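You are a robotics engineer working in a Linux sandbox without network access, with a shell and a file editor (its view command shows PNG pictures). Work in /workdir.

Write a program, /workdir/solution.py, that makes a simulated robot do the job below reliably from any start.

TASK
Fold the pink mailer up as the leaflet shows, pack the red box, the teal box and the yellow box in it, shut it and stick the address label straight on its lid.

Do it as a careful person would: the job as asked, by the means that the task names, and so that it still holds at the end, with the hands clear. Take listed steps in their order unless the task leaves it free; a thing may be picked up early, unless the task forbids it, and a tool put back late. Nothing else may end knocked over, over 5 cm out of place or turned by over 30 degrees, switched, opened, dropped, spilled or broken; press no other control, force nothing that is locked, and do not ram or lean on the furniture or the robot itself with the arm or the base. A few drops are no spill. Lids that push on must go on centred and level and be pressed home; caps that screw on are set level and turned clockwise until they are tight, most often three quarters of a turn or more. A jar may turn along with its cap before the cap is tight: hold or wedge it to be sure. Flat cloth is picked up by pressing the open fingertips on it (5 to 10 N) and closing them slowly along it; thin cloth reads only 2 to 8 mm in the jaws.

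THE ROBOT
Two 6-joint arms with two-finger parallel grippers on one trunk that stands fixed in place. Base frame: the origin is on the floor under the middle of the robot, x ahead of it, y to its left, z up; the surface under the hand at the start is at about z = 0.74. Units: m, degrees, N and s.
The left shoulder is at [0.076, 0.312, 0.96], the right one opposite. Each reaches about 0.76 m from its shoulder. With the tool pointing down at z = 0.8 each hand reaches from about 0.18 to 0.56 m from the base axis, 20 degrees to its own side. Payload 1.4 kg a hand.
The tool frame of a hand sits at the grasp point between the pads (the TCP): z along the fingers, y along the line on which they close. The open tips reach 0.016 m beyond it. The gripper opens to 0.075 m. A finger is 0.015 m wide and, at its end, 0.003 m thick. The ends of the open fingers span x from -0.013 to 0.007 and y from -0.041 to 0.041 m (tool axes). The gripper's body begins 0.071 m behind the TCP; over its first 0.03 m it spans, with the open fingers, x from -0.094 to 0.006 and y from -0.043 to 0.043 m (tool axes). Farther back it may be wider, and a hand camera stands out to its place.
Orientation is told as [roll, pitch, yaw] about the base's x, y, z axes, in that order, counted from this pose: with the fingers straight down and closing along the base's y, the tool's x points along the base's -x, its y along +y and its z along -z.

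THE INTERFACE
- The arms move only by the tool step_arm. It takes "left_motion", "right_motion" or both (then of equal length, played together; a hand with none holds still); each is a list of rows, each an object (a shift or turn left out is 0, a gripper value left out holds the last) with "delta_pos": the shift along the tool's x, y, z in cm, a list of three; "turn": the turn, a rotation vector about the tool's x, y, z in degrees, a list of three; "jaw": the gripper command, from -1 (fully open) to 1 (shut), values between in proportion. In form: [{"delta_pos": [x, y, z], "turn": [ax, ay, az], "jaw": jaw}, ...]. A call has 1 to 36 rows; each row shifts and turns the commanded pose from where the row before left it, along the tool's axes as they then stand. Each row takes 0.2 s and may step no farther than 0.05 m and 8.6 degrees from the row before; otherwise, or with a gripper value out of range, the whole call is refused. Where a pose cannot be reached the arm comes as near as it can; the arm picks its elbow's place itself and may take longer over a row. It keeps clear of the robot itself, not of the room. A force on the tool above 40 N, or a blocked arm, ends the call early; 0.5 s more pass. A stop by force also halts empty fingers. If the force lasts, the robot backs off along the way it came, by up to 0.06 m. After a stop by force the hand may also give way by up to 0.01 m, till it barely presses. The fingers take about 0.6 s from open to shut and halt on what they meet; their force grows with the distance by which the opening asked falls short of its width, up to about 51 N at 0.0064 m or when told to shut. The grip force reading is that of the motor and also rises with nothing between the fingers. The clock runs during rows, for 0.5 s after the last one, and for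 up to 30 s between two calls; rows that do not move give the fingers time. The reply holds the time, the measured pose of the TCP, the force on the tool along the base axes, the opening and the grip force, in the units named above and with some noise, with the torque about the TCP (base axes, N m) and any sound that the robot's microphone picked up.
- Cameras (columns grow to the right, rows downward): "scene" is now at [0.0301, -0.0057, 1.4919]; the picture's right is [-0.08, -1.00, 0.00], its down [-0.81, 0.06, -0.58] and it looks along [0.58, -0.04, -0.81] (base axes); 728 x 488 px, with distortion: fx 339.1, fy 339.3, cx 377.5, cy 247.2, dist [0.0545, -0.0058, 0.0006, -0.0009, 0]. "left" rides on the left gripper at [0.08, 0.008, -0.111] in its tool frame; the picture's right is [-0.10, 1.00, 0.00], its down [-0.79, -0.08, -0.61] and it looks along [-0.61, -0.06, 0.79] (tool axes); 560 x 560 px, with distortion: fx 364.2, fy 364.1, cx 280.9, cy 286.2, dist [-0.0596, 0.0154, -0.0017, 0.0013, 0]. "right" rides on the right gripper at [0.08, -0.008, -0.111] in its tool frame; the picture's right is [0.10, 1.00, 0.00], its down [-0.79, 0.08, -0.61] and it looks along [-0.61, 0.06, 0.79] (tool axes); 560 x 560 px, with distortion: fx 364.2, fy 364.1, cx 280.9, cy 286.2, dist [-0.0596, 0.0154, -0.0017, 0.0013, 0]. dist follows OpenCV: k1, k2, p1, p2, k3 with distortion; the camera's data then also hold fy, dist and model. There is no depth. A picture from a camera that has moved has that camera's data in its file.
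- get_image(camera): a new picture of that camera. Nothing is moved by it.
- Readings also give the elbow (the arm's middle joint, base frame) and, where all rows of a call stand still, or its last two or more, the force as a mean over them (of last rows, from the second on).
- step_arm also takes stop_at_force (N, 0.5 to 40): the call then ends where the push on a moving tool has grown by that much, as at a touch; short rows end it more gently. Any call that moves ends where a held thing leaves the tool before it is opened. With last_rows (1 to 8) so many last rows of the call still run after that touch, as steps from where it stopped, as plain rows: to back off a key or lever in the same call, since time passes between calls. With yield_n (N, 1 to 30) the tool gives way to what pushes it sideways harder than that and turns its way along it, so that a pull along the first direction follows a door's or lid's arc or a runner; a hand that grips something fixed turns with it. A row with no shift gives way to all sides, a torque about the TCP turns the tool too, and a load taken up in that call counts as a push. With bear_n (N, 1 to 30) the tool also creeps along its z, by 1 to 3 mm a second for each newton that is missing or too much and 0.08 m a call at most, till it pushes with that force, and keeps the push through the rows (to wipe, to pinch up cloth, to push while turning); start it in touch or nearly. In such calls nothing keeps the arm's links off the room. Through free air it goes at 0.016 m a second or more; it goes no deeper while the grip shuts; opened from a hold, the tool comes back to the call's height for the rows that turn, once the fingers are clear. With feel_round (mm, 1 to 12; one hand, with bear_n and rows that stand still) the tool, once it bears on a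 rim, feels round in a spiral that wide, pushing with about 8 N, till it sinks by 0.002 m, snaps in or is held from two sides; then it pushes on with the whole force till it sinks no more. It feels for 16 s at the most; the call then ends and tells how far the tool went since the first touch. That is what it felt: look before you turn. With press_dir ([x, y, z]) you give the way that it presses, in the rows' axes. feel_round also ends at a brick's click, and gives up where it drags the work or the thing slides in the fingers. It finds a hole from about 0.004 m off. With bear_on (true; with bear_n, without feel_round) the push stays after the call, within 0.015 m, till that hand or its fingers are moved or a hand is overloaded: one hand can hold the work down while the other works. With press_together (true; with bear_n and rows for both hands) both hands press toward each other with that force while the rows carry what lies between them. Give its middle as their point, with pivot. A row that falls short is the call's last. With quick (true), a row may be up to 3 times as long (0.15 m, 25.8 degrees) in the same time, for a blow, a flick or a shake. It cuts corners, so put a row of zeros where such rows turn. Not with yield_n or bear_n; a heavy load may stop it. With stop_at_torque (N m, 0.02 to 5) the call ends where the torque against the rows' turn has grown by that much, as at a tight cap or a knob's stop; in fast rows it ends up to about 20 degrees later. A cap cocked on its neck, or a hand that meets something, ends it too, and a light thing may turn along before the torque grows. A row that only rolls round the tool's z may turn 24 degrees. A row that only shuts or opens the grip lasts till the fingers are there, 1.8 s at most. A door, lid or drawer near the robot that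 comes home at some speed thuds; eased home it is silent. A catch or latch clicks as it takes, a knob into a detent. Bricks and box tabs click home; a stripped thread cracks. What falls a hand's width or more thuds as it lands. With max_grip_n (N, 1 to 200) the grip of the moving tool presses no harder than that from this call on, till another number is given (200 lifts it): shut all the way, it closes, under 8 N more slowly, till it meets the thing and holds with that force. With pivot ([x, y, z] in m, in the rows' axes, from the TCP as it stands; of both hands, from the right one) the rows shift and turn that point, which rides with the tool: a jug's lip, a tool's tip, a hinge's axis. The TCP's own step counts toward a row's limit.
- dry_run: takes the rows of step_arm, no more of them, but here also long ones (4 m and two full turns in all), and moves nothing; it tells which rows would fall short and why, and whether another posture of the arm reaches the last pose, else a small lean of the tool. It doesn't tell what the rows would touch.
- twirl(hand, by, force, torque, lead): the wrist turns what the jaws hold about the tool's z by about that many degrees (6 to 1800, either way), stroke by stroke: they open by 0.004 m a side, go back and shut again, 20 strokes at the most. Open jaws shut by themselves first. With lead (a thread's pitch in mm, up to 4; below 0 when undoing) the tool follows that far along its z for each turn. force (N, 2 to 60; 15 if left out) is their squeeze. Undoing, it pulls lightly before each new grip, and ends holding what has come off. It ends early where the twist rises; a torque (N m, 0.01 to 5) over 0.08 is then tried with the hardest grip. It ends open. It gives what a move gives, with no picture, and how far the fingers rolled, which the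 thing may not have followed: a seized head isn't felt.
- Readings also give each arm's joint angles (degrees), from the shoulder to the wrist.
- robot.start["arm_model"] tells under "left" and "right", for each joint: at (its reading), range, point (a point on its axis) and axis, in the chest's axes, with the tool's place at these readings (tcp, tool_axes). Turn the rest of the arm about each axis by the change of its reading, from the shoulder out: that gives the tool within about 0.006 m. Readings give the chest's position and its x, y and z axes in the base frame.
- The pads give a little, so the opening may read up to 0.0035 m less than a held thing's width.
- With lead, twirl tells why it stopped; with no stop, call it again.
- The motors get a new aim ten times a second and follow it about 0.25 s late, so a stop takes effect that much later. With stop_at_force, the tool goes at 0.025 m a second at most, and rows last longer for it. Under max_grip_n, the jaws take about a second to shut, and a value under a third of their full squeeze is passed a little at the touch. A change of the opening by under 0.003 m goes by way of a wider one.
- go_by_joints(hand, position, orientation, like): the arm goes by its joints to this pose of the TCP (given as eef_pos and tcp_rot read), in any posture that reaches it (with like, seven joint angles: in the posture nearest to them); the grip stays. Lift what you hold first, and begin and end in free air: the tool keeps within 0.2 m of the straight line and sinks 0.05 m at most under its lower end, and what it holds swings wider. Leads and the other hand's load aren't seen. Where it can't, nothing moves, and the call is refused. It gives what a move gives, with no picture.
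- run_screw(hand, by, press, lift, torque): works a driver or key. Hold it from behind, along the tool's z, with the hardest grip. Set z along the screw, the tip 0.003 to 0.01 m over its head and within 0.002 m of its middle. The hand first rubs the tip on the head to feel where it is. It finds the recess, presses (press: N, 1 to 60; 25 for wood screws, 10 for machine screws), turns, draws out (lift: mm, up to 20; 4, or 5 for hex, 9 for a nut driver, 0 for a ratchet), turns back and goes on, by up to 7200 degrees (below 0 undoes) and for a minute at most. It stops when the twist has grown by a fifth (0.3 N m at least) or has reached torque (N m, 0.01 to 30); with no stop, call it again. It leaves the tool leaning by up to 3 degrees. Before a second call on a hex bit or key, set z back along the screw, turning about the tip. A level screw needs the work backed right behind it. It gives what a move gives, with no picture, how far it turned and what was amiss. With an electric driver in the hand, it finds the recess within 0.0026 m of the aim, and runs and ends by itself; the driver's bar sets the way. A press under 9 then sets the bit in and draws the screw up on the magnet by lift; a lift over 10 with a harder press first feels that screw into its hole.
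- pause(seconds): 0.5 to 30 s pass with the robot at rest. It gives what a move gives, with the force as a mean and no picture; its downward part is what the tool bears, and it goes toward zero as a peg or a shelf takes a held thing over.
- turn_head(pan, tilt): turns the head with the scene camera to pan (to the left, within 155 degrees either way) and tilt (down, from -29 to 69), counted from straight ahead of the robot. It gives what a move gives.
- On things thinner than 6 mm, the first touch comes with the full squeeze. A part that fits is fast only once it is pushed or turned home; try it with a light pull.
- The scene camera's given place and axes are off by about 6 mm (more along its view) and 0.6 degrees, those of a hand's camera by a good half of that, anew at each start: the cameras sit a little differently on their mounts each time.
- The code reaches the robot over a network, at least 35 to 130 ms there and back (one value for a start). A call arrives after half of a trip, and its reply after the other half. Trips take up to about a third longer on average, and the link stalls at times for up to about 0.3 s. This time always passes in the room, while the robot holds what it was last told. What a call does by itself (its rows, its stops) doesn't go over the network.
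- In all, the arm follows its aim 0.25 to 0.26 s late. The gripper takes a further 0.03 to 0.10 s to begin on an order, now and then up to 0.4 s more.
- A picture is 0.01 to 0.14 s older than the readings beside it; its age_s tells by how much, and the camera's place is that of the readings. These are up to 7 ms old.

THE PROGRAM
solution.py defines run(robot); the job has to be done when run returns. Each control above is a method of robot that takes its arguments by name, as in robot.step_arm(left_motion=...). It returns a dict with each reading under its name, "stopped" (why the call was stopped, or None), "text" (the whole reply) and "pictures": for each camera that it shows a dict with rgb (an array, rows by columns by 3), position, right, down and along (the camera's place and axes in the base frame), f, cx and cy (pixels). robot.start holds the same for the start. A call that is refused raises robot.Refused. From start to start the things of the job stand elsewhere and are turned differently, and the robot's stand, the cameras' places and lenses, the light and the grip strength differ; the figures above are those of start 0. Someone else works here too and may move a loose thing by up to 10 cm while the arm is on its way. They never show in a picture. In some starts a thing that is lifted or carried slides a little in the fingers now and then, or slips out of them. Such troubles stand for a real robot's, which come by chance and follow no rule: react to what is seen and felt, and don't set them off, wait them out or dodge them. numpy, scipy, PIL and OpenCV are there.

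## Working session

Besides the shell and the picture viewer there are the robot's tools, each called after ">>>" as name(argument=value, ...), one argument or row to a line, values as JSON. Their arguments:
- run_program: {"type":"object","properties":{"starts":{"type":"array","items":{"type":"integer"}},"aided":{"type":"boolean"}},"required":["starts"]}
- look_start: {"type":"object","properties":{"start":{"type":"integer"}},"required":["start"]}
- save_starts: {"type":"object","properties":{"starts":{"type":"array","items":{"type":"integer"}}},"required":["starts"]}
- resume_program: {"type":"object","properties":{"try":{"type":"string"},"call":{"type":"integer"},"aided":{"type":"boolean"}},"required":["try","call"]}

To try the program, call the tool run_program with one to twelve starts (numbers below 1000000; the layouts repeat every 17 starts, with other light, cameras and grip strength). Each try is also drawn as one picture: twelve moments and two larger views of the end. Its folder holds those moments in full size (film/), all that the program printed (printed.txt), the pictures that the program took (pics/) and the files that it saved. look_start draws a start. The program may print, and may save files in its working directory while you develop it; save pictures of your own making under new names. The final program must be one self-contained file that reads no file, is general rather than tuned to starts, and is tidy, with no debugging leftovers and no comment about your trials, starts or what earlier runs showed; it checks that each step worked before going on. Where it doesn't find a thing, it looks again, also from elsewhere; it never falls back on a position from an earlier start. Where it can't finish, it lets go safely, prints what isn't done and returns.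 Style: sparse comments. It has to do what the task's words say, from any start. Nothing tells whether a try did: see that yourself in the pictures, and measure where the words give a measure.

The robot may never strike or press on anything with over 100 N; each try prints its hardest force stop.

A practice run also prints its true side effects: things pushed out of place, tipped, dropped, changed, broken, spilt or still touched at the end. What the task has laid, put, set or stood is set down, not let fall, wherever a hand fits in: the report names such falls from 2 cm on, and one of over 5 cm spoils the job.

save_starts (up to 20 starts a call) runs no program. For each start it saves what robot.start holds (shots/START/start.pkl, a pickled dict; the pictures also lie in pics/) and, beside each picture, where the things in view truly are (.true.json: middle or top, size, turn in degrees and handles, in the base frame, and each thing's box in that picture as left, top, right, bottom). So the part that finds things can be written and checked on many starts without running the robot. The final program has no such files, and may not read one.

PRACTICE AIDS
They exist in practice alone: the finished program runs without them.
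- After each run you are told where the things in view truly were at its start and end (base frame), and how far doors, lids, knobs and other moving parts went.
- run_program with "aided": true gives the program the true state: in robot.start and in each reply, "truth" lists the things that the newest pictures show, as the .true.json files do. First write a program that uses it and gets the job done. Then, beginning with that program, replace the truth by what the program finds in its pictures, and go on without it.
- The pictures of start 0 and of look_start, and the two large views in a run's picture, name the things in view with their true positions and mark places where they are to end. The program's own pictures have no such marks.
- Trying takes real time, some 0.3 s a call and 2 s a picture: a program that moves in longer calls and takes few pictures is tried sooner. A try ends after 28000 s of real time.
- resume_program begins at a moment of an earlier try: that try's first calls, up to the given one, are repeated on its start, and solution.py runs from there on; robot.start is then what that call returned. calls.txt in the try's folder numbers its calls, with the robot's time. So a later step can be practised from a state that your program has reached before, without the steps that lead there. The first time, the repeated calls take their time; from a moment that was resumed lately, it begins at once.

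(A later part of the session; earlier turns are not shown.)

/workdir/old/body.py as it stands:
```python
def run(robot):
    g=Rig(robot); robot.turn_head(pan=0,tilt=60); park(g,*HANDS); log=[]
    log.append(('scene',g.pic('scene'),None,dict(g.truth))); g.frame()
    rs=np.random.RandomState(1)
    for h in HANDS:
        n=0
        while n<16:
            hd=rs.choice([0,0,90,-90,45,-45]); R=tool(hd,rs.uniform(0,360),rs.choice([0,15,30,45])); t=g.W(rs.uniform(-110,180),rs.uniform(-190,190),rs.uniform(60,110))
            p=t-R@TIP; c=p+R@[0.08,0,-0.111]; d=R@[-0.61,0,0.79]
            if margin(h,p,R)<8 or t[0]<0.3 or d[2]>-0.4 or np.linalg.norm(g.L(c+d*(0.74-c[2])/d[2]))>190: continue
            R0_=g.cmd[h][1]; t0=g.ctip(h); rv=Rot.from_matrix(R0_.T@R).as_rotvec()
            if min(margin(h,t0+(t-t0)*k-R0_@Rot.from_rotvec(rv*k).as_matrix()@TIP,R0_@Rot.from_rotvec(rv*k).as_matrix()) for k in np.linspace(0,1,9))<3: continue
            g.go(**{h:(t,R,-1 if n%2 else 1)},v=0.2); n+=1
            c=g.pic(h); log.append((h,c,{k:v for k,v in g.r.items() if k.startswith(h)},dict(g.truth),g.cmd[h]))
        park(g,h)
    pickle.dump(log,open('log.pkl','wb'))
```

>>> resume_program(
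  try="070_start11",
  call=343,
  aided=true,
)

```text
start 11: the program ran to its end; ended at 606 s after 29 calls; force stops 0; side effects: none; picture: runs/077_start11/film.png
truly, at the start (base frame, m): pink mailer middle [0.423, 0.003, 0.741], turned -123.0 degrees; red box middle [0.363, 0.278, 0.759], turned 95.0 degrees; pink mailer inside top [0.426, 0.001, 0.742], turned -123.0 degrees; teal box middle [0.447, 0.285, 0.76], turned 95.0 degrees; yellow box middle [0.532, 0.292, 0.759], turned 95.0 degrees; address label middle [0.436, -0.399, 0.815], turned -88.0 degrees; pink mailer right front ear middle [0.289, -0.045, 0.741], turned to -0.0 degrees (shut 90.0, open 0.0); pink mailer right wall top middle [0.337, -0.127, 0.741], turned to 0.0 degrees (shut 90.0, open 0.0); pink mailer right outer wall middle [0.356, -0.099, 0.741], turned to -0.0 degrees (shut 90.0, open 0.0); pink mailer right inner wall middle [0.319, -0.154, 0.741], turned to 0.0 degrees (shut 90.0, open 0.0); pink mailer front wall middle [0.351, 0.051, 0.741], turned to 0.0 degrees (shut 90.0, open 0.0); pink mailer right back ear middle [0.432, -0.139, 0.741], turned to 0.0 degrees (shut 90.0, open 0.0); pink mailer back wall middle [0.496, -0.045, 0.741], turned to -0.0 degrees (shut 90.0, open 0.0); pink mailer left front ear middle [0.414, 0.144, 0.741], turned to -0.0 degrees (shut 90.0, open 0.0); pink mailer right lid wing middle [0.51, -0.181, 0.741], turned to 0.0 degrees (shut 90.0, open 0.0); pink mailer left outer wall middle [0.49, 0.105, 0.741], turned to -0.0 degrees (shut 90.0, open 0.0)
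truly, at the end (base frame, m): address label middle [0.436, -0.399, 0.815], turned -88.0 degrees; pink mailer lid middle [0.349, -0.013, 0.837], turned to 50.9 degrees (shut 90.0, open 0.0); pink mailer back wall middle [0.392, -0.022, 0.772], turned to 91.2 degrees (shut 90.0, open 0.0); pink mailer tuck flap middle [0.28, 0.0, 0.863], turned to 52.0 degrees (shut 90.0, open 0.0); pink mailer right lid wing middle [0.319, -0.091, 0.819], turned to 90.9 degrees (shut 90.0, open 0.0); pink mailer right wall top middle [0.321, -0.098, 0.803], turned to 91.7 degrees (shut 90.0, open 0.0); pink mailer front wall middle [0.284, -0.001, 0.772], turned to 91.2 degrees (shut 90.0, open 0.0); pink mailer right inner wall middle [0.322, -0.095, 0.772], turned to 87.6 degrees (shut 90.0, open 0.0); pink mailer right outer wall middle [0.321, -0.1, 0.772], turned to 89.6 degrees (shut 90.0, open 0.0); pink mailer left outer wall middle [0.355, 0.078, 0.772], turned to 89.6 degrees (shut 90.0, open 0.0); purple gift board middle [0.447, 0.285, 0.745], turned 95.0 degrees; label feeder middle [0.479, -0.398, 0.777], turned -88.0 degrees; leaflet middle [0.832, -0.076, 0.873], turned -82.0 degrees
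truly, parts that move: pink mailer right front ear turns from 90 (shut) to 0 (open) degrees: -0 at the start, -0 to 89.5 on the way, 89.5 at the end; pink mailer right wall top turns from 90 (shut) to 0 (open) degrees: 0 at the start, 0 to 91.7 on the way, 91.7 at the end; pink mailer right outer wall turns from 90 (shut) to 0 (open) degrees: -0 at the start, -0 to 89.6 on the way, 89.6 at the end; pink mailer right inner wall turns from 90 (shut) to 0 (open) degrees: 0 at the start, 0 to 87.6 on the way, 87.6 at the end; pink mailer front wall turns from 90 (shut) to 0 (open) degrees: 0 at the start, 0 to 91.2 on the way, 91.2 at the end; pink mailer right back ear turns from 90 (shut) to 0 (open) degrees: 0 at the start, 0 to 89.5 on the way, 89.5 at the end; pink mailer back wall turns from 90 (shut) to 0 (open) degrees: -0 at the start, -0 to 91.2 on the way, 91.2 at the end; pink mailer left front ear turns from 90 (shut) to 0 (open) degrees: -0 at the start, -0 to 89.5 on the way, 89.5 at the end
resumed after wing_r
goal [365 -20 -10] 0 16.38 12
carry left [-58 -45 0] -1 (0, 0, 100, (90, 0, 0), 0.05) 25
   look 86 [1.8 -1.5 -0.2] B91 LID-0 F-0 71 0.93
led      l c [-13 -34 34] d [0 -3 -2] w 1.1 F [0 -1 1] | M364,-23,-11/1 BW90
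   look 87 [-0.9 -2.4 -0.2] B90 LID-1 F-0 436 0.94
   ways (np.int64(2), np.int64(0)) 14
!! room right -1 None
   look 88 [0.8 2.7 0.5] B90 LID-1 F-0 143 0.79
lower    r c [-86 0 129] d [3 2 6] w 0 F [1 0 1] | M361,-23,-11/16 BW90 LID53 TF6
   look 89 [-14.5 -28 -1.2] B88 LID59 F6 59 0.46
away     r c [-124 12 112] d [0 0 0] w 0 F [-1 1 -2] | M362,-10,-10 BW91 LID51 TF27
edge     r c [-57 12 68] d [0 -4 -4] w 0 F [-3 0 0] | M364,-12,-7 BW91 LID42 TF106
away     r c [-61 0 143] d [0 0 0] w 0 F [-1 -1 -1] | M364,-12,-7 BW91 LID44 TF53
tuck     r c [-50 0 84] d [6 0 6] w 0 F [0 0 -1] | M363,-12,-7 BW91 LID74 TF52
enter    r c [-72 0 68] d [6 4 7] w 0 F [2 1 -1] | M338,-11,-11 BW91 LID82 TF52
off      r c [-75 0 140] d [1 0 4] w 0 F [0 0 -1] | M338,-11,-11 BW91 LID51 TF52
   >> ['right hand out of reach, approached as far as the arm can: row 5 (row 5: the arm would meet the other arm; short by 0.003 m and 0.0 degrees)', 'the left forearm leant on something, up to 7 N']
above    r c [-25 0 110] d [-1 -1 -1] w 0 F [-2 -1 0] | M338,-11,-11 BW91 LID51 TF52
   >> ['right hand out of reach, approached as far as the arm can: row 1 (row 1: the arm would meet the other arm; short by 0.011 m and 0.0 degrees)']
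press    r c [-25 0 64] d [-1 -1 45] w 0 F [-1 0 0] | M338,-11,-11 BW91 LID51 TF52
   >> ['right hand out of reach, approached as far as the arm can: row 1 (row 1: the arm would meet the other arm; short by 0.012 m and 2.0 degrees)']
press    r c [-25 0 64] d [-1 -2 44] w 0 F [0 0 1] | M338,-11,-11 BW91 LID51 TF52
   >> ['right hand out of reach, approached as far as the arm can: row 1 (row 1: the arm would meet the other arm; short by 0.017 m and 2.0 degrees)']
TROUBLE a pose was out of reach
```

```bash
cd /workdir && ls && wc -l src/*.py *.py && cat mk && cat body.py
```

```text
body.py
body_full.py
body_main.py
col.py
crop.py
dbg.py
dry.py
fake.py
geo.py
kin.py
lib0.py
lib1.py
lib2.py
mail.py
mk
old
pics
plan.py
runs
sheet.py
shots
show.py
solution.py
src
start0
state.pkl
t.py
tmp
tv.py
vis.py
     137 src/a_kin.py
      82 src/b_model.py
     174 src/c_vis.py
     176 src/d_rig.py
      75 src/e_cal.py
     185 src/f_plan.py
     136 src/g_move.py
     140 src/h_fold.py
     127 src/i_side.py
     201 src/j_pack.py
      89 src/k_shut.py
      19 body.py
      19 body_full.py
      13 body_main.py
      38 col.py
       8 crop.py
      65 dbg.py
      40 dry.py
      19 fake.py
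      63 geo.py
      29 kin.py
      45 lib0.py
      93 lib1.py
     114 lib2.py
      55 mail.py
      21 plan.py
      15 sheet.py
       9 show.py
    1607 solution.py
      15 t.py
      26 tv.py
      99 vis.py
    3934 total
#!/bin/sh
cd /workdir; cat src/*.py dbg.py body.py > solution.py
if [ -n "$1" ]; then python3 - "$1" <<'P'
import glob,pickle,sys
d=glob.glob(f'runs/{sys.argv[1]}*/state.pkl')[0]; raw=open(d,'rb').read(); open('solution.py','a').write(f'STATE={raw!r}\n')
calls=[l.split() for l in open(d.replace('state.pkl','calls.txt'))]
print(d.split('/')[1], {pickle.loads(v)[0]: max([int(c[0]) for c in calls if float(c[1])<t+0.05 and c[3]!='get_image'] or [0]) for t,v in pickle.loads(raw).items()})
P
fi; python3 -m pyflakes solution.py 2>/dev/null | head; python3 -c "import ast;ast.parse(open('solution.py').read())"; date +%T
def prepare(rig):
    rig.call('turn_head', pan=0, tilt=60); park(rig, *rig.arms); find_blank(rig)
    for arm in rig.arms: calibrate(rig, arm)
def fix(rig):
    rig.mailer.update({'front': 87, 'Lfront ear': -20, 'Rfront ear': -20})
    overlook(rig, **{side + 'front ear': 6 for side in 'LR'})
def ears_l(rig): ears(rig, 1)
def ears_r(rig): ears(rig, -1)
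def side_r(rig): side_wall(rig, -1)
def side_l(rig): side_wall(rig, 1)
def whites(rig):
    rig.whites = {'scene': table_colour(rig.view()), **{a.name: table_colour(rig.view(a)) for a in rig.arms}}
    print(rig.whites)
def teal(rig): pack(rig, 'teal'); print(goods())
def yellow(rig): pack(rig, 'yellow'); print(goods())
def red(rig): pack(rig, 'red'); overlook(rig); print(goods())
def wing_l(rig): wing(rig, 1)
def wing_r(rig): wing(rig, -1)
def run(robot): stages(robot, prepare, front_wall, fix, tuck_flap, back_wall, ears_l, ears_r, side_r, side_l, whites, teal, yellow, red, wing_l, wing_r, shut)
```

```bash
cd /workdir && cat src/a_kin.py src/b_model.py
```

```text
import re
from itertools import product, zip_longest

import cv2
import numpy as np
from scipy.optimize import least_squares
from scipy.spatial import cKDTree
from scipy.spatial.transform import Rotation as Rot

TABLE = 0.74
X, Y, Z = np.eye(3)
DOWN = np.diag([-1.0, 1.0, -1.0])
TIP = np.array([0.0, 0.0, 0.016])
WRIST = np.array([0.044, 0.0, 0.1662])
UPPER, FORE, KNEE, LINK = 0.264, np.hypot(0.245, 0.06), np.arctan2(0.06, 0.245), 0.0741
LOW = np.array([-148, -88, 2, -88, 2, -118.0])
HIGH = np.array([173, 118, 175, 88, 178, 118.0])
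STIFF = np.array([80, 80, 80, 10, 10, 10.0])
LAG = np.array([0.23, 0.85, 0.6, 0.52, 0.53, 0.47])
# errors of an arm: joint zeros, shift, sag, tilt of its foot, shift and turn of its camera
ARM_ERROR = np.array([2.5] * 6 + [0.02] * 3 + [0.6] * 3 + [0.6] * 2 + [0.004] * 3 + [0.4] * 3)


class Trouble(Exception):
    pass


class Stop(Trouble):
    pass


def turn(axis, deg=1.0):
    return cv2.Rodrigues(np.array(axis, float) * np.radians(deg))[0]


def turn_of(R):
    return Rot.from_matrix(R).as_rotvec(degrees=True)


def unit(deg):
    a = np.radians(deg)
    return np.stack([np.cos(a), np.sin(a), 0 * a], -1)


def bearing(v):
    return np.degrees(np.arctan2(v[..., 1], v[..., 0]))


def dot(a, b):
    return (a * b).sum(-1)


def wrap(deg):
    return (deg + 180) % 360 - 180


def norm(v):
    return np.linalg.norm(v, axis=-1)


def tool(heading, lean_x=0.0, lean_y=0.0, nod=0.0):
    """Fingers down, heel towards `heading`; the wrist leans towards x and y, and by `nod` to the camera's side."""
    return turn([-lean_y, lean_x, 0]) @ turn(Z, heading) @ DOWN @ turn(Y, -nod)


def shoulder(side):
    return np.array([0.06, 0.3 * side, 0.96])


def chain(side, q):
    """Pose of the TCP and the places of the joints (side: 1 left, -1 right)."""
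    a, b, c, d, e, f = np.radians(q)
    u = unit(-side * q[0])
    n = np.array([-u[1], u[0], 0.0])
    fore = b + c - np.pi / 2
    pitch = fore + d
    joints = [shoulder(side) + 0.02 * u]
    for length, slope in ((UPPER, b - np.pi / 2), (FORE, fore - KNEE), (LINK, pitch)):
        joints.append(joints[-1] + length * (np.cos(slope) * u - np.sin(slope) * Z))
    back = -np.sin(pitch) * u - np.cos(pitch) * Z
    z = np.sin(e) * (np.cos(pitch) * u - np.sin(pitch) * Z) - side * np.cos(e) * n
    x = np.cos(f) * back - side * np.sin(f) * np.cross(z, back)
    R = np.array([x, np.cross(z, x), z]).T
    return joints[3] + R @ WRIST, R, np.array(joints)


def solve(side, p, R):
    """Joint angles for poses of the TCP, and the mm by which the arm could stretch farther."""
    w = p - R @ WRIST - shoulder(side)
    a = bearing(w)
    u = unit(a)
    x, z = R[..., 0], R[..., 2]
    swing = np.arcsin(np.clip(dot(z, unit(a + 90)), -1, 1))
    pitch = np.arctan2(-z[..., 2], dot(z, u))
    r, h = dot(w, u) - 0.02 - LINK * np.cos(pitch), w[..., 2] + LINK * np.sin(pitch)
    d = np.hypot(r, h)
    b = np.pi / 2 - np.arctan2(h, r) - np.arccos(np.clip((UPPER ** 2 + d * d - FORE ** 2) / (2 * UPPER * d), -1, 1))
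    fore = KNEE - np.arctan2(h - UPPER * np.cos(b), r - UPPER * np.sin(b))
    back = -np.sin(pitch)[..., None] * u - np.cos(pitch)[..., None] * Z
    roll = np.arctan2(dot(x, np.cross(z, back)), dot(x, back))
    q = np.stack([np.radians(-side * a), b, np.pi / 2 + fore - b, pitch - fore, np.pi / 2 + side * swing, -side * roll], -1)
    return np.degrees(q), (UPPER + FORE - 0.012 - d) * 1000


def sag(side, q, error):
    joints = chain(side, q)[2]
    return error[:6] + np.r_[0, error[9:12] * ((joints[3] - joints[:3]) @ unit(-side * q[0])) / 0.3, 0, 0]


def true_pose(side, q, error):
    p, R, _ = chain(side, q + sag(side, q, error))
    tilt = turn([*error[12:14], 0])
    return shoulder(side) + tilt @ (p - shoulder(side)) + error[6:9], tilt @ R


def true_joints(side, p, R, error):
    tilt = turn([*error[12:14], 0]).T
    q = solve(side, shoulder(side) + tilt @ (p - error[6:9] - shoulder(side)), tilt @ R)[0]
    return q - sag(side, q, error)


def corners(xs, ys, zs):
    return np.array([[x, y, z] for x in xs for y in ys for z in zs], float)


def rod(a, b, r):
    return np.vstack([p + r * np.vstack([np.eye(3), -np.eye(3), corners(*[(-0.58, 0.58)] * 3)]) for p in (a, b)])


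def hand_parts(width):
    """Convex pieces in the tool frame: finger ends, finger roots, body, then motor and camera."""
    profile = [(0.0, 0.007, 0.0025), (0.026, 0.028, 0.006), (0.045, 0.052, 0.014), (0.064, 0.094, 0.022), (0.087, 0.094, 0.022)]
    parts = [np.vstack([corners((-x, 0.007), (s * width / 2, s * (width / 2 + t)), (0.016 - h,)) for h, x, t in piece])
             for piece in (profile[:2], profile[1:3], profile[2:]) for s in (1, -1)]
    return parts + [corners((-0.094, 0.006), (-0.043, 0.043), (-0.071, -0.101)),
                    rod([-0.044, 0, -0.11], [-0.044, 0, -0.17], 0.032),
                    rod([0.087, 0, -0.12], [0.087, 0, -0.122], 0.02), rod([0.08, 0, -0.125], [-0.02, 0, -0.125], 0.007)]


def rect(u0, u1, v0, v1):
    return [(u0, v0), (u1, v0), (u1, v1), (u0, v1)]


def mirrored(half):
    return half + [(u, -v) for u, v in half[::-1]]


def blank():
    """name: parent, a point of the crease, its direction, outline; mm, u towards the lid, v to the left."""
    panels = {
        'base': (None, (0, 0), (0, 1), rect(-56, 56, -90.7, 90.7)),
        'front': ('base', (-56, 0), (0, 1), mirrored([(-56, 88.5), (-117.5, 88.5), (-117.5, 10), (-110, 7), (-107, 1)])),
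        'back': ('base', (56, 0), (0, -1), rect(56, 118, -88.5, 88.5)),
        'lid': ('back', (118, 0), (0, -1), rect(118, 227.3, -82.7, 82.7)),
        'flap': ('lid', (227.3, 0), (0, -1), mirrored([(227.3, 78), (265, 78), (274, 75.5), (281, 69), (283.5, 60)]))}
    ear = [(57.5, 88.5), (115.5, 88.5), (115.5, 108), (111, 120), (100, 138.6), (57.5, 138.6)]
    wing = [(120, 82.7), (222, 82.7), (203, 136), (165, 136), (149, 126), (136, 113.5), (124.5, 99)]
    for n, s in (('L', 1), ('R', -1)):
        for name, parent, v, shape in (
                ('front ear', 'front', 88.5, [(-u, v) for u, v in ear]), ('back ear', 'back', 88.5, ear),
                ('outer', 'base', 90.7, rect(-57, 57, 90.7, 152.3)), ('top', n + 'outer', 152.3, rect(-54, 54, 152.3, 157)),
                ('inner', n + 'top', 157, [(-53.6, 157), (53.6, 157), (50.8, 217), (-50.8, 217)]), ('wing', 'lid', 82.7, wing)):
            panels[n + name] = (parent, (0, s * v), (s, 0), [(u, s * w) for u, w in shape])
    return panels


PANELS = blank()
NAMES = list(PANELS)
HOME = {'x': 0, 'y': 0, 'a': 0}
SIDES = {1: 'L', -1: 'R'}


def rim_samples():
    out = []
    for i, (_, _, _, shape) in enumerate(PANELS.values()):
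        shape = np.array(shape, float)
        for a, b in zip(shape, np.roll(shape, -1, 0)):
            n = int(norm(b - a) / 5)
            out += [[i, *(a + (b - a) * (k + 0.5) / n), 0, *((b - a) / norm(b - a)), 0] for k in range(n)]
    out = np.array(out)
    return out[:, 0].astype(int), out[:, 1:4] / 1000, out[:, 4:]


RIM_PANEL, RIM, RIM_DIR = rim_samples()


def frames(state):
    """Pose of each panel; state holds x, y, a (the way to the lid) and the angles of the creases."""
    out = {'base': (turn(Z, state['a']), np.array([state['x'], state['y'], TABLE + 0.0008]))}
    for name in NAMES[1:]:
        parent, at, axis, _ = PANELS[name]
        R, t = out[parent]
        if state.get(name):
            Q, at = turn([*axis, 0], state[name]), np.array([*at, 0]) / 1000
            R, t = R @ Q, t + R @ (at - Q @ at)
        out[name] = (R, t)
    return out


def outlines(state):
    return [np.array(PANELS[name][3]) / 1000 @ R[:, :2].T + t for name, (R, t) in frames(state).items()]


def spot(state, name, u, v):
    """Where a point of a panel is, in mm from the middle of the base."""
    R, t = frames({**state, **HOME})[name]
    return R @ [u, v, 0] + (t - TABLE * Z) * 1000


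def rim(state):
    R, t = (np.array(x)[RIM_PANEL] for x in zip(*frames(state).values()))
    return np.einsum('nij,nj->ni', R, RIM) + t, np.einsum('nij,nj->ni', R, RIM_DIR)


def surface(state):
    """Points all over the panels."""
    k = np.linspace(0, 1, 6)[:, None, None]
    P = rim(state)[0]
    return np.vstack([(P[RIM_PANEL == i][::2] * k + P[RIM_PANEL == i].mean(0) * (1 - k)).reshape(-1, 3) for i in range(len(NAMES))])
```

```bash
cd /workdir && cat src/d_rig.py src/k_shut.py
```

```text
OPEN, SHUT = 0.075, 0.0


class Arm:
    """Turns true poses of a point of the hand into rows, allowing for the arm's errors and its joints' friction."""

    def __init__(self, name, reply):
        self.name, self.side = name, 1 if name == 'left' else -1
        self.error, self.lag, self.bias, self.point = np.zeros(20), LAG.copy(), np.zeros(6), TIP
        self.read(reply)
        self.opening, self.load = self.width, 0
        self.sync()

    def read(self, reply):
        self.raw = np.array(reply[self.name + '_eef_pos']), Rot.from_euler('xyz', reply[self.name + '_tcp_rot'], degrees=True).as_matrix() @ DOWN
        self.q = solve(self.side, *self.raw)[0]
        self.width = reply[self.name + '_grip_width']
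        self.force = np.array(reply[self.name + '_wrist_force'])

    def sync(self):
        """After a stop the commanded pose is not known, and is inferred from where the arm rests."""
        self.want, self.lead, self.push, self.lost = self.q, np.zeros(6), np.zeros(3), True
        self.sent = chain(self.side, self.q - self.bias)[:2]

    def learn(self):
        if self.lost:
            self.sent = chain(self.side, self.q + self.lead * self.lag - self.bias)[:2]
        else:
            self.bias = np.clip(self.bias + self.q - self.want, -3, 3)
        self.want, self.lost = self.q, False

    def pose(self, q=None):
        p, R = true_pose(self.side, self.q if q is None else q, self.error)
        return p + R @ self.point, R

    def aim(self):
        return self.pose(self.want)

    def room(self, tip, R):
        """Degrees (or mm of stretch) by which the arm stays within its range at these poses of its tip."""
        q, stretch = solve(self.side, tip - R @ TIP - self.error[6:9], R)
        q = q - self.error[:6]
        return np.minimum(np.minimum(q - LOW, HIGH - q).min(-1), stretch + 5)

    def steps(self, path, speed, spin):
        """path: (place, axes, opening, push in N), None for what stays; gives the same for each row."""
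        last, out = (*self.aim(), self.opening, self.push), []
        for point in path:
            p0, R0, w0, f0 = last
            p, R, w, f = last = [old if new is None else new for old, new in zip_longest(last, point)]
            by = turn_of(R0.T @ R)
            n = int(max(1, np.ceil(max(norm(p - p0) / speed, norm(by) / spin, norm((f - f0) * [4, 4, 1]) / 50) / 0.2 - 1e-3)))
            out += [(p0 + (p - p0) * k, R0 @ turn(by, k), w0 + (w - w0) * k, f0 + (f - f0) * k) for k in np.arange(1, n + 1) / n]
        return out

    def give(self, q, push):
        if not push.any():
            return 0
        lever = np.array([self.pose(q + d)[0] for d in 0.1 * np.eye(6)]) - self.pose(q)[0]
        return np.degrees(lever / np.radians(0.1) @ push / STIFF)

    def row(self, p, R, opening, push):
        q = np.clip(true_joints(self.side, p - R @ self.point, R, self.error), LOW + 1, HIGH - 1)
        self.lead = np.clip(self.lead + (q - self.want) / 0.1, -1, 1)
        self.want, self.opening, self.push = q, opening, push
        p, R, _ = chain(self.side, np.clip(q + self.give(q, push) + self.lead * self.lag - self.bias, LOW + 0.5, HIGH - 0.5))
        p0, R0 = self.sent
        shift, by = R0.T @ (p - p0), turn_of(R0.T @ R)
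        k = 1 / max(1, norm(shift) / 0.0495, norm(by) / 8.5)
        self.sent = p0 + R0 @ shift * k, R0 @ turn(by, k)
        return {'delta_pos': (shift * k * 100).tolist(), 'turn': (by * k).tolist(), 'jaw': float(np.clip(1 - 2 * opening / OPEN, -1, 1))}

    def parts(self):
        p, R = true_pose(self.side, self.q, self.error)
        j = chain(self.side, self.q)[2]
        return [P @ R.T + p for P in hand_parts(self.width)] + [rod(j[2], j[3], 0.045), rod(j[1] + 0.05 * Z, j[2], 0.042), rod(j[0], j[1], 0.055)]

    def camera(self, q, mount, error):
        p, R = true_pose(self.side, q, error)
        return p + R @ (mount[0] + error[14:17]), R @ turn(error[17:]) @ mount[1]


class Rig:
    def __init__(self, robot):
        self.robot = robot
        self.left, self.right = self.arms = Arm('left', robot.start), Arm('right', robot.start)
        self.scene_error = np.zeros(6)
        self.mailer = {'x': 0.4, 'y': -0.1, 'a': 0.0}
        self.table = Table(0.19, [])
        self.clicks, self.whites = 0, {}

    def call(self, name, **args):
        reply = getattr(self.robot, name)(**args)
        for arm in self.arms if name != 'get_image' else ():
            arm.read(reply)
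        self.clicks += sum(line.count('click') for line in reply['text'].split('\n') if line.startswith('heard'))
        return reply

    def other(self, arm):
        return self.left if arm is self.right else self.right

    def move(self, paths, speed=0.15, spin=30, wait=0, free=False, point=TIP, **options):
        """paths: arm -> path. With free, the hands end touching nothing, and what they miss their aim by is learnt."""
        for arm in paths:
            arm.point = point
        steps = {arm: arm.steps(path, speed, spin) for arm, path in paths.items()}
        count = max(map(len, steps.values())) + wait
        first = 0
        while first < count:
            rows = {arm.name + '_motion': [arm.row(*s[min(k, len(s) - 1)]) for k in range(first, min(first + 36, count))] for arm, s in steps.items()}
            reply = self.call('step_arm', **rows, **options)
            why, text = reply['stopped'] or '', reply['text']
            short = {name: float(by) for name, by in re.findall(r'(\w+) hand out of reach.*?short by ([\d.]+)', text)}
            cut = [arm for arm in self.arms if why and (arm in steps or f'({arm.name} hand)' in text) or short.get(arm.name, 0) > 0.012]
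            for arm in self.arms:
                arm.lost |= arm.name in short
            for arm in cut:
                arm.sync()
            if cut and 'left the tool' not in why:
                raise Stop(why or 'a pose was out of reach')
            first += max(1, int(re.search(r'in row (\d+)|$', text)[1] or 1)) if cut else 36
        for arm in steps if free else ():
            arm.learn()

    def view(self, arm=None):
        name = arm.name if arm else 'scene'
        view = View(self.call('get_image', camera=name)['pictures'][name])
        if arm:
            p, R = arm.raw
            view.mount = R.T @ (view.p - p), R.T @ view.R
            view.p, view.R = arm.camera(arm.q, view.mount, arm.error)
            view.pivot = arm.pose()[0] - view.p
            view.hide(arm.parts()[:7] + self.other(arm).parts())
        else:
            view.p, view.R = view.moved(self.scene_error)
            view.hide(self.left.parts() + self.right.parts())
        view.white = self.whites.get(name)
        return view


class Frame:
    """One hand at a point of the mailer, or of another thing. Places are in mm; x is turned by `way`, y is mirrored if `flip` is -1."""

    def __init__(self, rig, arm, u=0, v=0, way=0, flip=1, thing=None):
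        self.rig, self.arm, self.flip, self.thing = rig, arm, flip, thing
        self.at, self.way = np.array([u, v, 0]) / 1000, turn(Z, way)
        self.mirror = np.array([1, flip, 1])

    def pose(self, m=None):
        m = m or self.thing or self.rig.mailer
        Q = turn(Z, m['a'])
        return np.array([m['x'], m['y'], TABLE]) + Q @ self.at, Q @ self.way

    def path(self, points, m=None):
        """points: (x, y, z[, hand, as axes or as for tool()[, opening[, push]]]), None for what stays."""
        origin, axes = self.pose(m)
        out = []
        for x, y, z, hand, opening, push in ((*p, None, None, None)[:6] for p in points):
            R = None if hand is None else axes @ ((tool(*hand) if isinstance(hand, tuple) else hand) * np.outer(self.mirror, self.mirror))
            out.append((origin + axes @ (self.mirror * [x, y, z]) / 1000, R, opening, push and axes @ (self.mirror * push)))
        return out

    def local(self, p):
        origin, axes = self.pose()
        return (p - origin) @ axes * self.mirror * 1000

    def tip(self):
        return self.local(self.arm.pose()[0])

    def go(self, *points, **options):
        return self.rig.move({self.arm: self.path(points)}, **options)

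    def reach(self, point):
        travel(self.rig, {self.arm: self.path([point])[0]})


def at_lid(v, r, n, opening, slope=93):
    """A hand that straddles the open lid from the side, its front finger n mm before the lid."""
    Q = turn(Y, 90 - slope)
    return (*[58, 0, 62] + Q @ [opening * 500 - n, v, r], Q @ tool(-90, 0, 55), opening)


WING = [(165, 75, -20, 0.03), (120, 60, -15, 0.03), (118, 60, 15, 0.05), (106, 60, 36, 0.06), (88, 60, 44, 0.052), (68, 60, 40, 0.043), (55, 60, 30, 0.033)]


def wing_job(rig, side):
    slope = min(93, rig.mailer['back'] + rig.mailer['lid'])
    return side_job(rig, side, [at_lid(*p, slope) for p in WING[:2]] + [at_lid(*p) for p in WING[2:]])


def wing(rig, side):
    """Pushes a wing over and squeezes it flat on the lid, from where it springs back to a right angle."""
    work, hold = arrange(rig, wing_job(rig, side), wing_job(rig, -side))
    m, name = work.frame, SIDES[side] + 'wing'
    take(hold)
    m.reach(work.points[0])
    look(rig, m.arm)
    m.go(work.points[1], speed=0.08, free=True)
    for p in pushing(work.points[2:], 0.7):
        m.go(p, speed=0.06, tag='wing')
    m.go((*at_lid(55, 60, 0, SHUT), FREE), speed=0.06, wait=3, tag='flat')
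    m.go(at_lid(55, 60, 30, 0.06), at_lid(120, 65, 35, 0.07), at_lid(175, 80, 35, 0.07), speed=0.06, tag='off')
    rig.mailer.update({name: 50, 'lid': 92 - rig.mailer['back']})
    let_go(hold)
    overlook(rig, lid=8, **{name: 14})


def on_flap(lid, flap, lean=0, ahead=0, down=0):
    """A fingertip on the outside of the flap, with the lid so many degrees open."""
    x, _, z = arc(109.3, lid) + arc(44, lid - flap)
    return 52.5 - x, 0, 63.5 + z, (90, lean, 0, 30), SHUT, (ahead, 0, -down)


LOWER = [(85, 0, 250, (90, 0, 0, 32), SHUT), (80, 0, 212)] + [on_flap(lid, 6) for lid in (87, 72, 57, 42, 27)]
CREASE = [on_flap(8, 6, -5), on_flap(2, 20, -10, 0.5, 2), on_flap(2, 48, -15, 2.5, 2.5), on_flap(3, 64, -15, 3.5, 2), on_flap(3, 45, -15)]
EDGE = [(x, 12, z, (90, lean, 0, 32), SHUT, (ahead, 0, -ahead / 4)) for x, z, lean, ahead in (
    (-122, 45, 0, 0), (-122, 112, 7, 0), (-98, 108, 7, 1), (-85, 95, 4, 1.7), (-71, 81, 0, 2), (-57, 68, -4, 2.2), (-100, 100, 0, 0))]
TUCK = [on_flap(*p) for p in ((37, 55, 0, 0.2, 0.3), (25, 65, -5, 1, 0.5), (22, 85, -12, 2, 0.3), (28, 99, -15, 2.6, 0.2), (35, 108, -15, 3, 0.2))]
STOP = [(85, -15, 120, (-80, 0, 0, 44), SHUT), (75, -15, 40), (63, -15, 40)]


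def shut_job(rig):
    return [ways(rig, [(0, 0, 0)], LOWER + CREASE + EDGE + TUCK), ways(rig, [(0, 0, 0)], STOP)]


def shut(rig):
    work, hold = arrange(rig, shut_job(rig))
    m, stop = work.frame, hold.frame

    def backed(points, speed=0.06, **options):
        rig.move({m.arm: m.path(points), stop.arm: stop.path([(*STOP[2], None, None, (-max(0, p[5][0] - 1), 0, 0)) for p in points])}, speed=speed, **options)
    m.reach(LOWER[0])
    look(rig, m.arm)
    m.go(LOWER[1], speed=0.08, free=True)
    m.go(*LOWER[2:], speed=0.08, tag='lower')
    rig.mailer.update(lid=150 - rig.mailer['back'], flap=6)
    stop.reach(STOP[0])
    look(rig, stop.arm, lid=5, flap=5)
    stop.go(STOP[1], speed=0.08, free=True)
    stop.go(STOP[2], speed=0.04)
    backed(CREASE)
    m.go(*EDGE[:2], free=True, tag='away')
    backed(EDGE[2:-1], tag='edge')
    backed(EDGE[-1:])
    m.go((-108, 0, 110), (-100, 0, 150), on_flap(50, 55), free=True, tag='away')
    backed(TUCK, speed=0.1, tag='tuck')
    x, _, z, hand = TUCK[-1][:4]
    ahead = 3
    for _ in range(4):
        miss = x - m.tip()[0] + stop.tip()[0] - STOP[2][0]
        if miss < 2:
            break
        ahead += miss / 8
        backed([(x, 0, z, None, None, (ahead, 0, -0.2))], tag='more')
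    m.go((x - 2, 0, 66, None, None, (ahead, 0, -0.5)), (-72, 0, 68, None, None, FREE), speed=0.12, tag='enter')
    rig.move({m.arm: m.path([(-75, 0, 140)]), stop.arm: stop.path([(*STOP[1], None, None, FREE)])}, speed=0.06, tag='off')
    m.go((-25, 0, 140, (90, 0, 0, 20)), (-25, 0, 110), tag='above')
    m.go((-25, 0, 64, None, None, (0, 0, -3)), speed=0.05, tag='press')
    m.go((-25, 0, 64, None, None, (0, 0, -7)), speed=0.05, tag='press')
    m.go((-25, 0, 66, None, None, FREE), (-25, 0, 140), speed=0.05, tag='off')
    stop.go(STOP[0])
    rig.mailer.update(lid=180 - rig.mailer['back'], flap=90)
    overlook(rig, lid=6)
```

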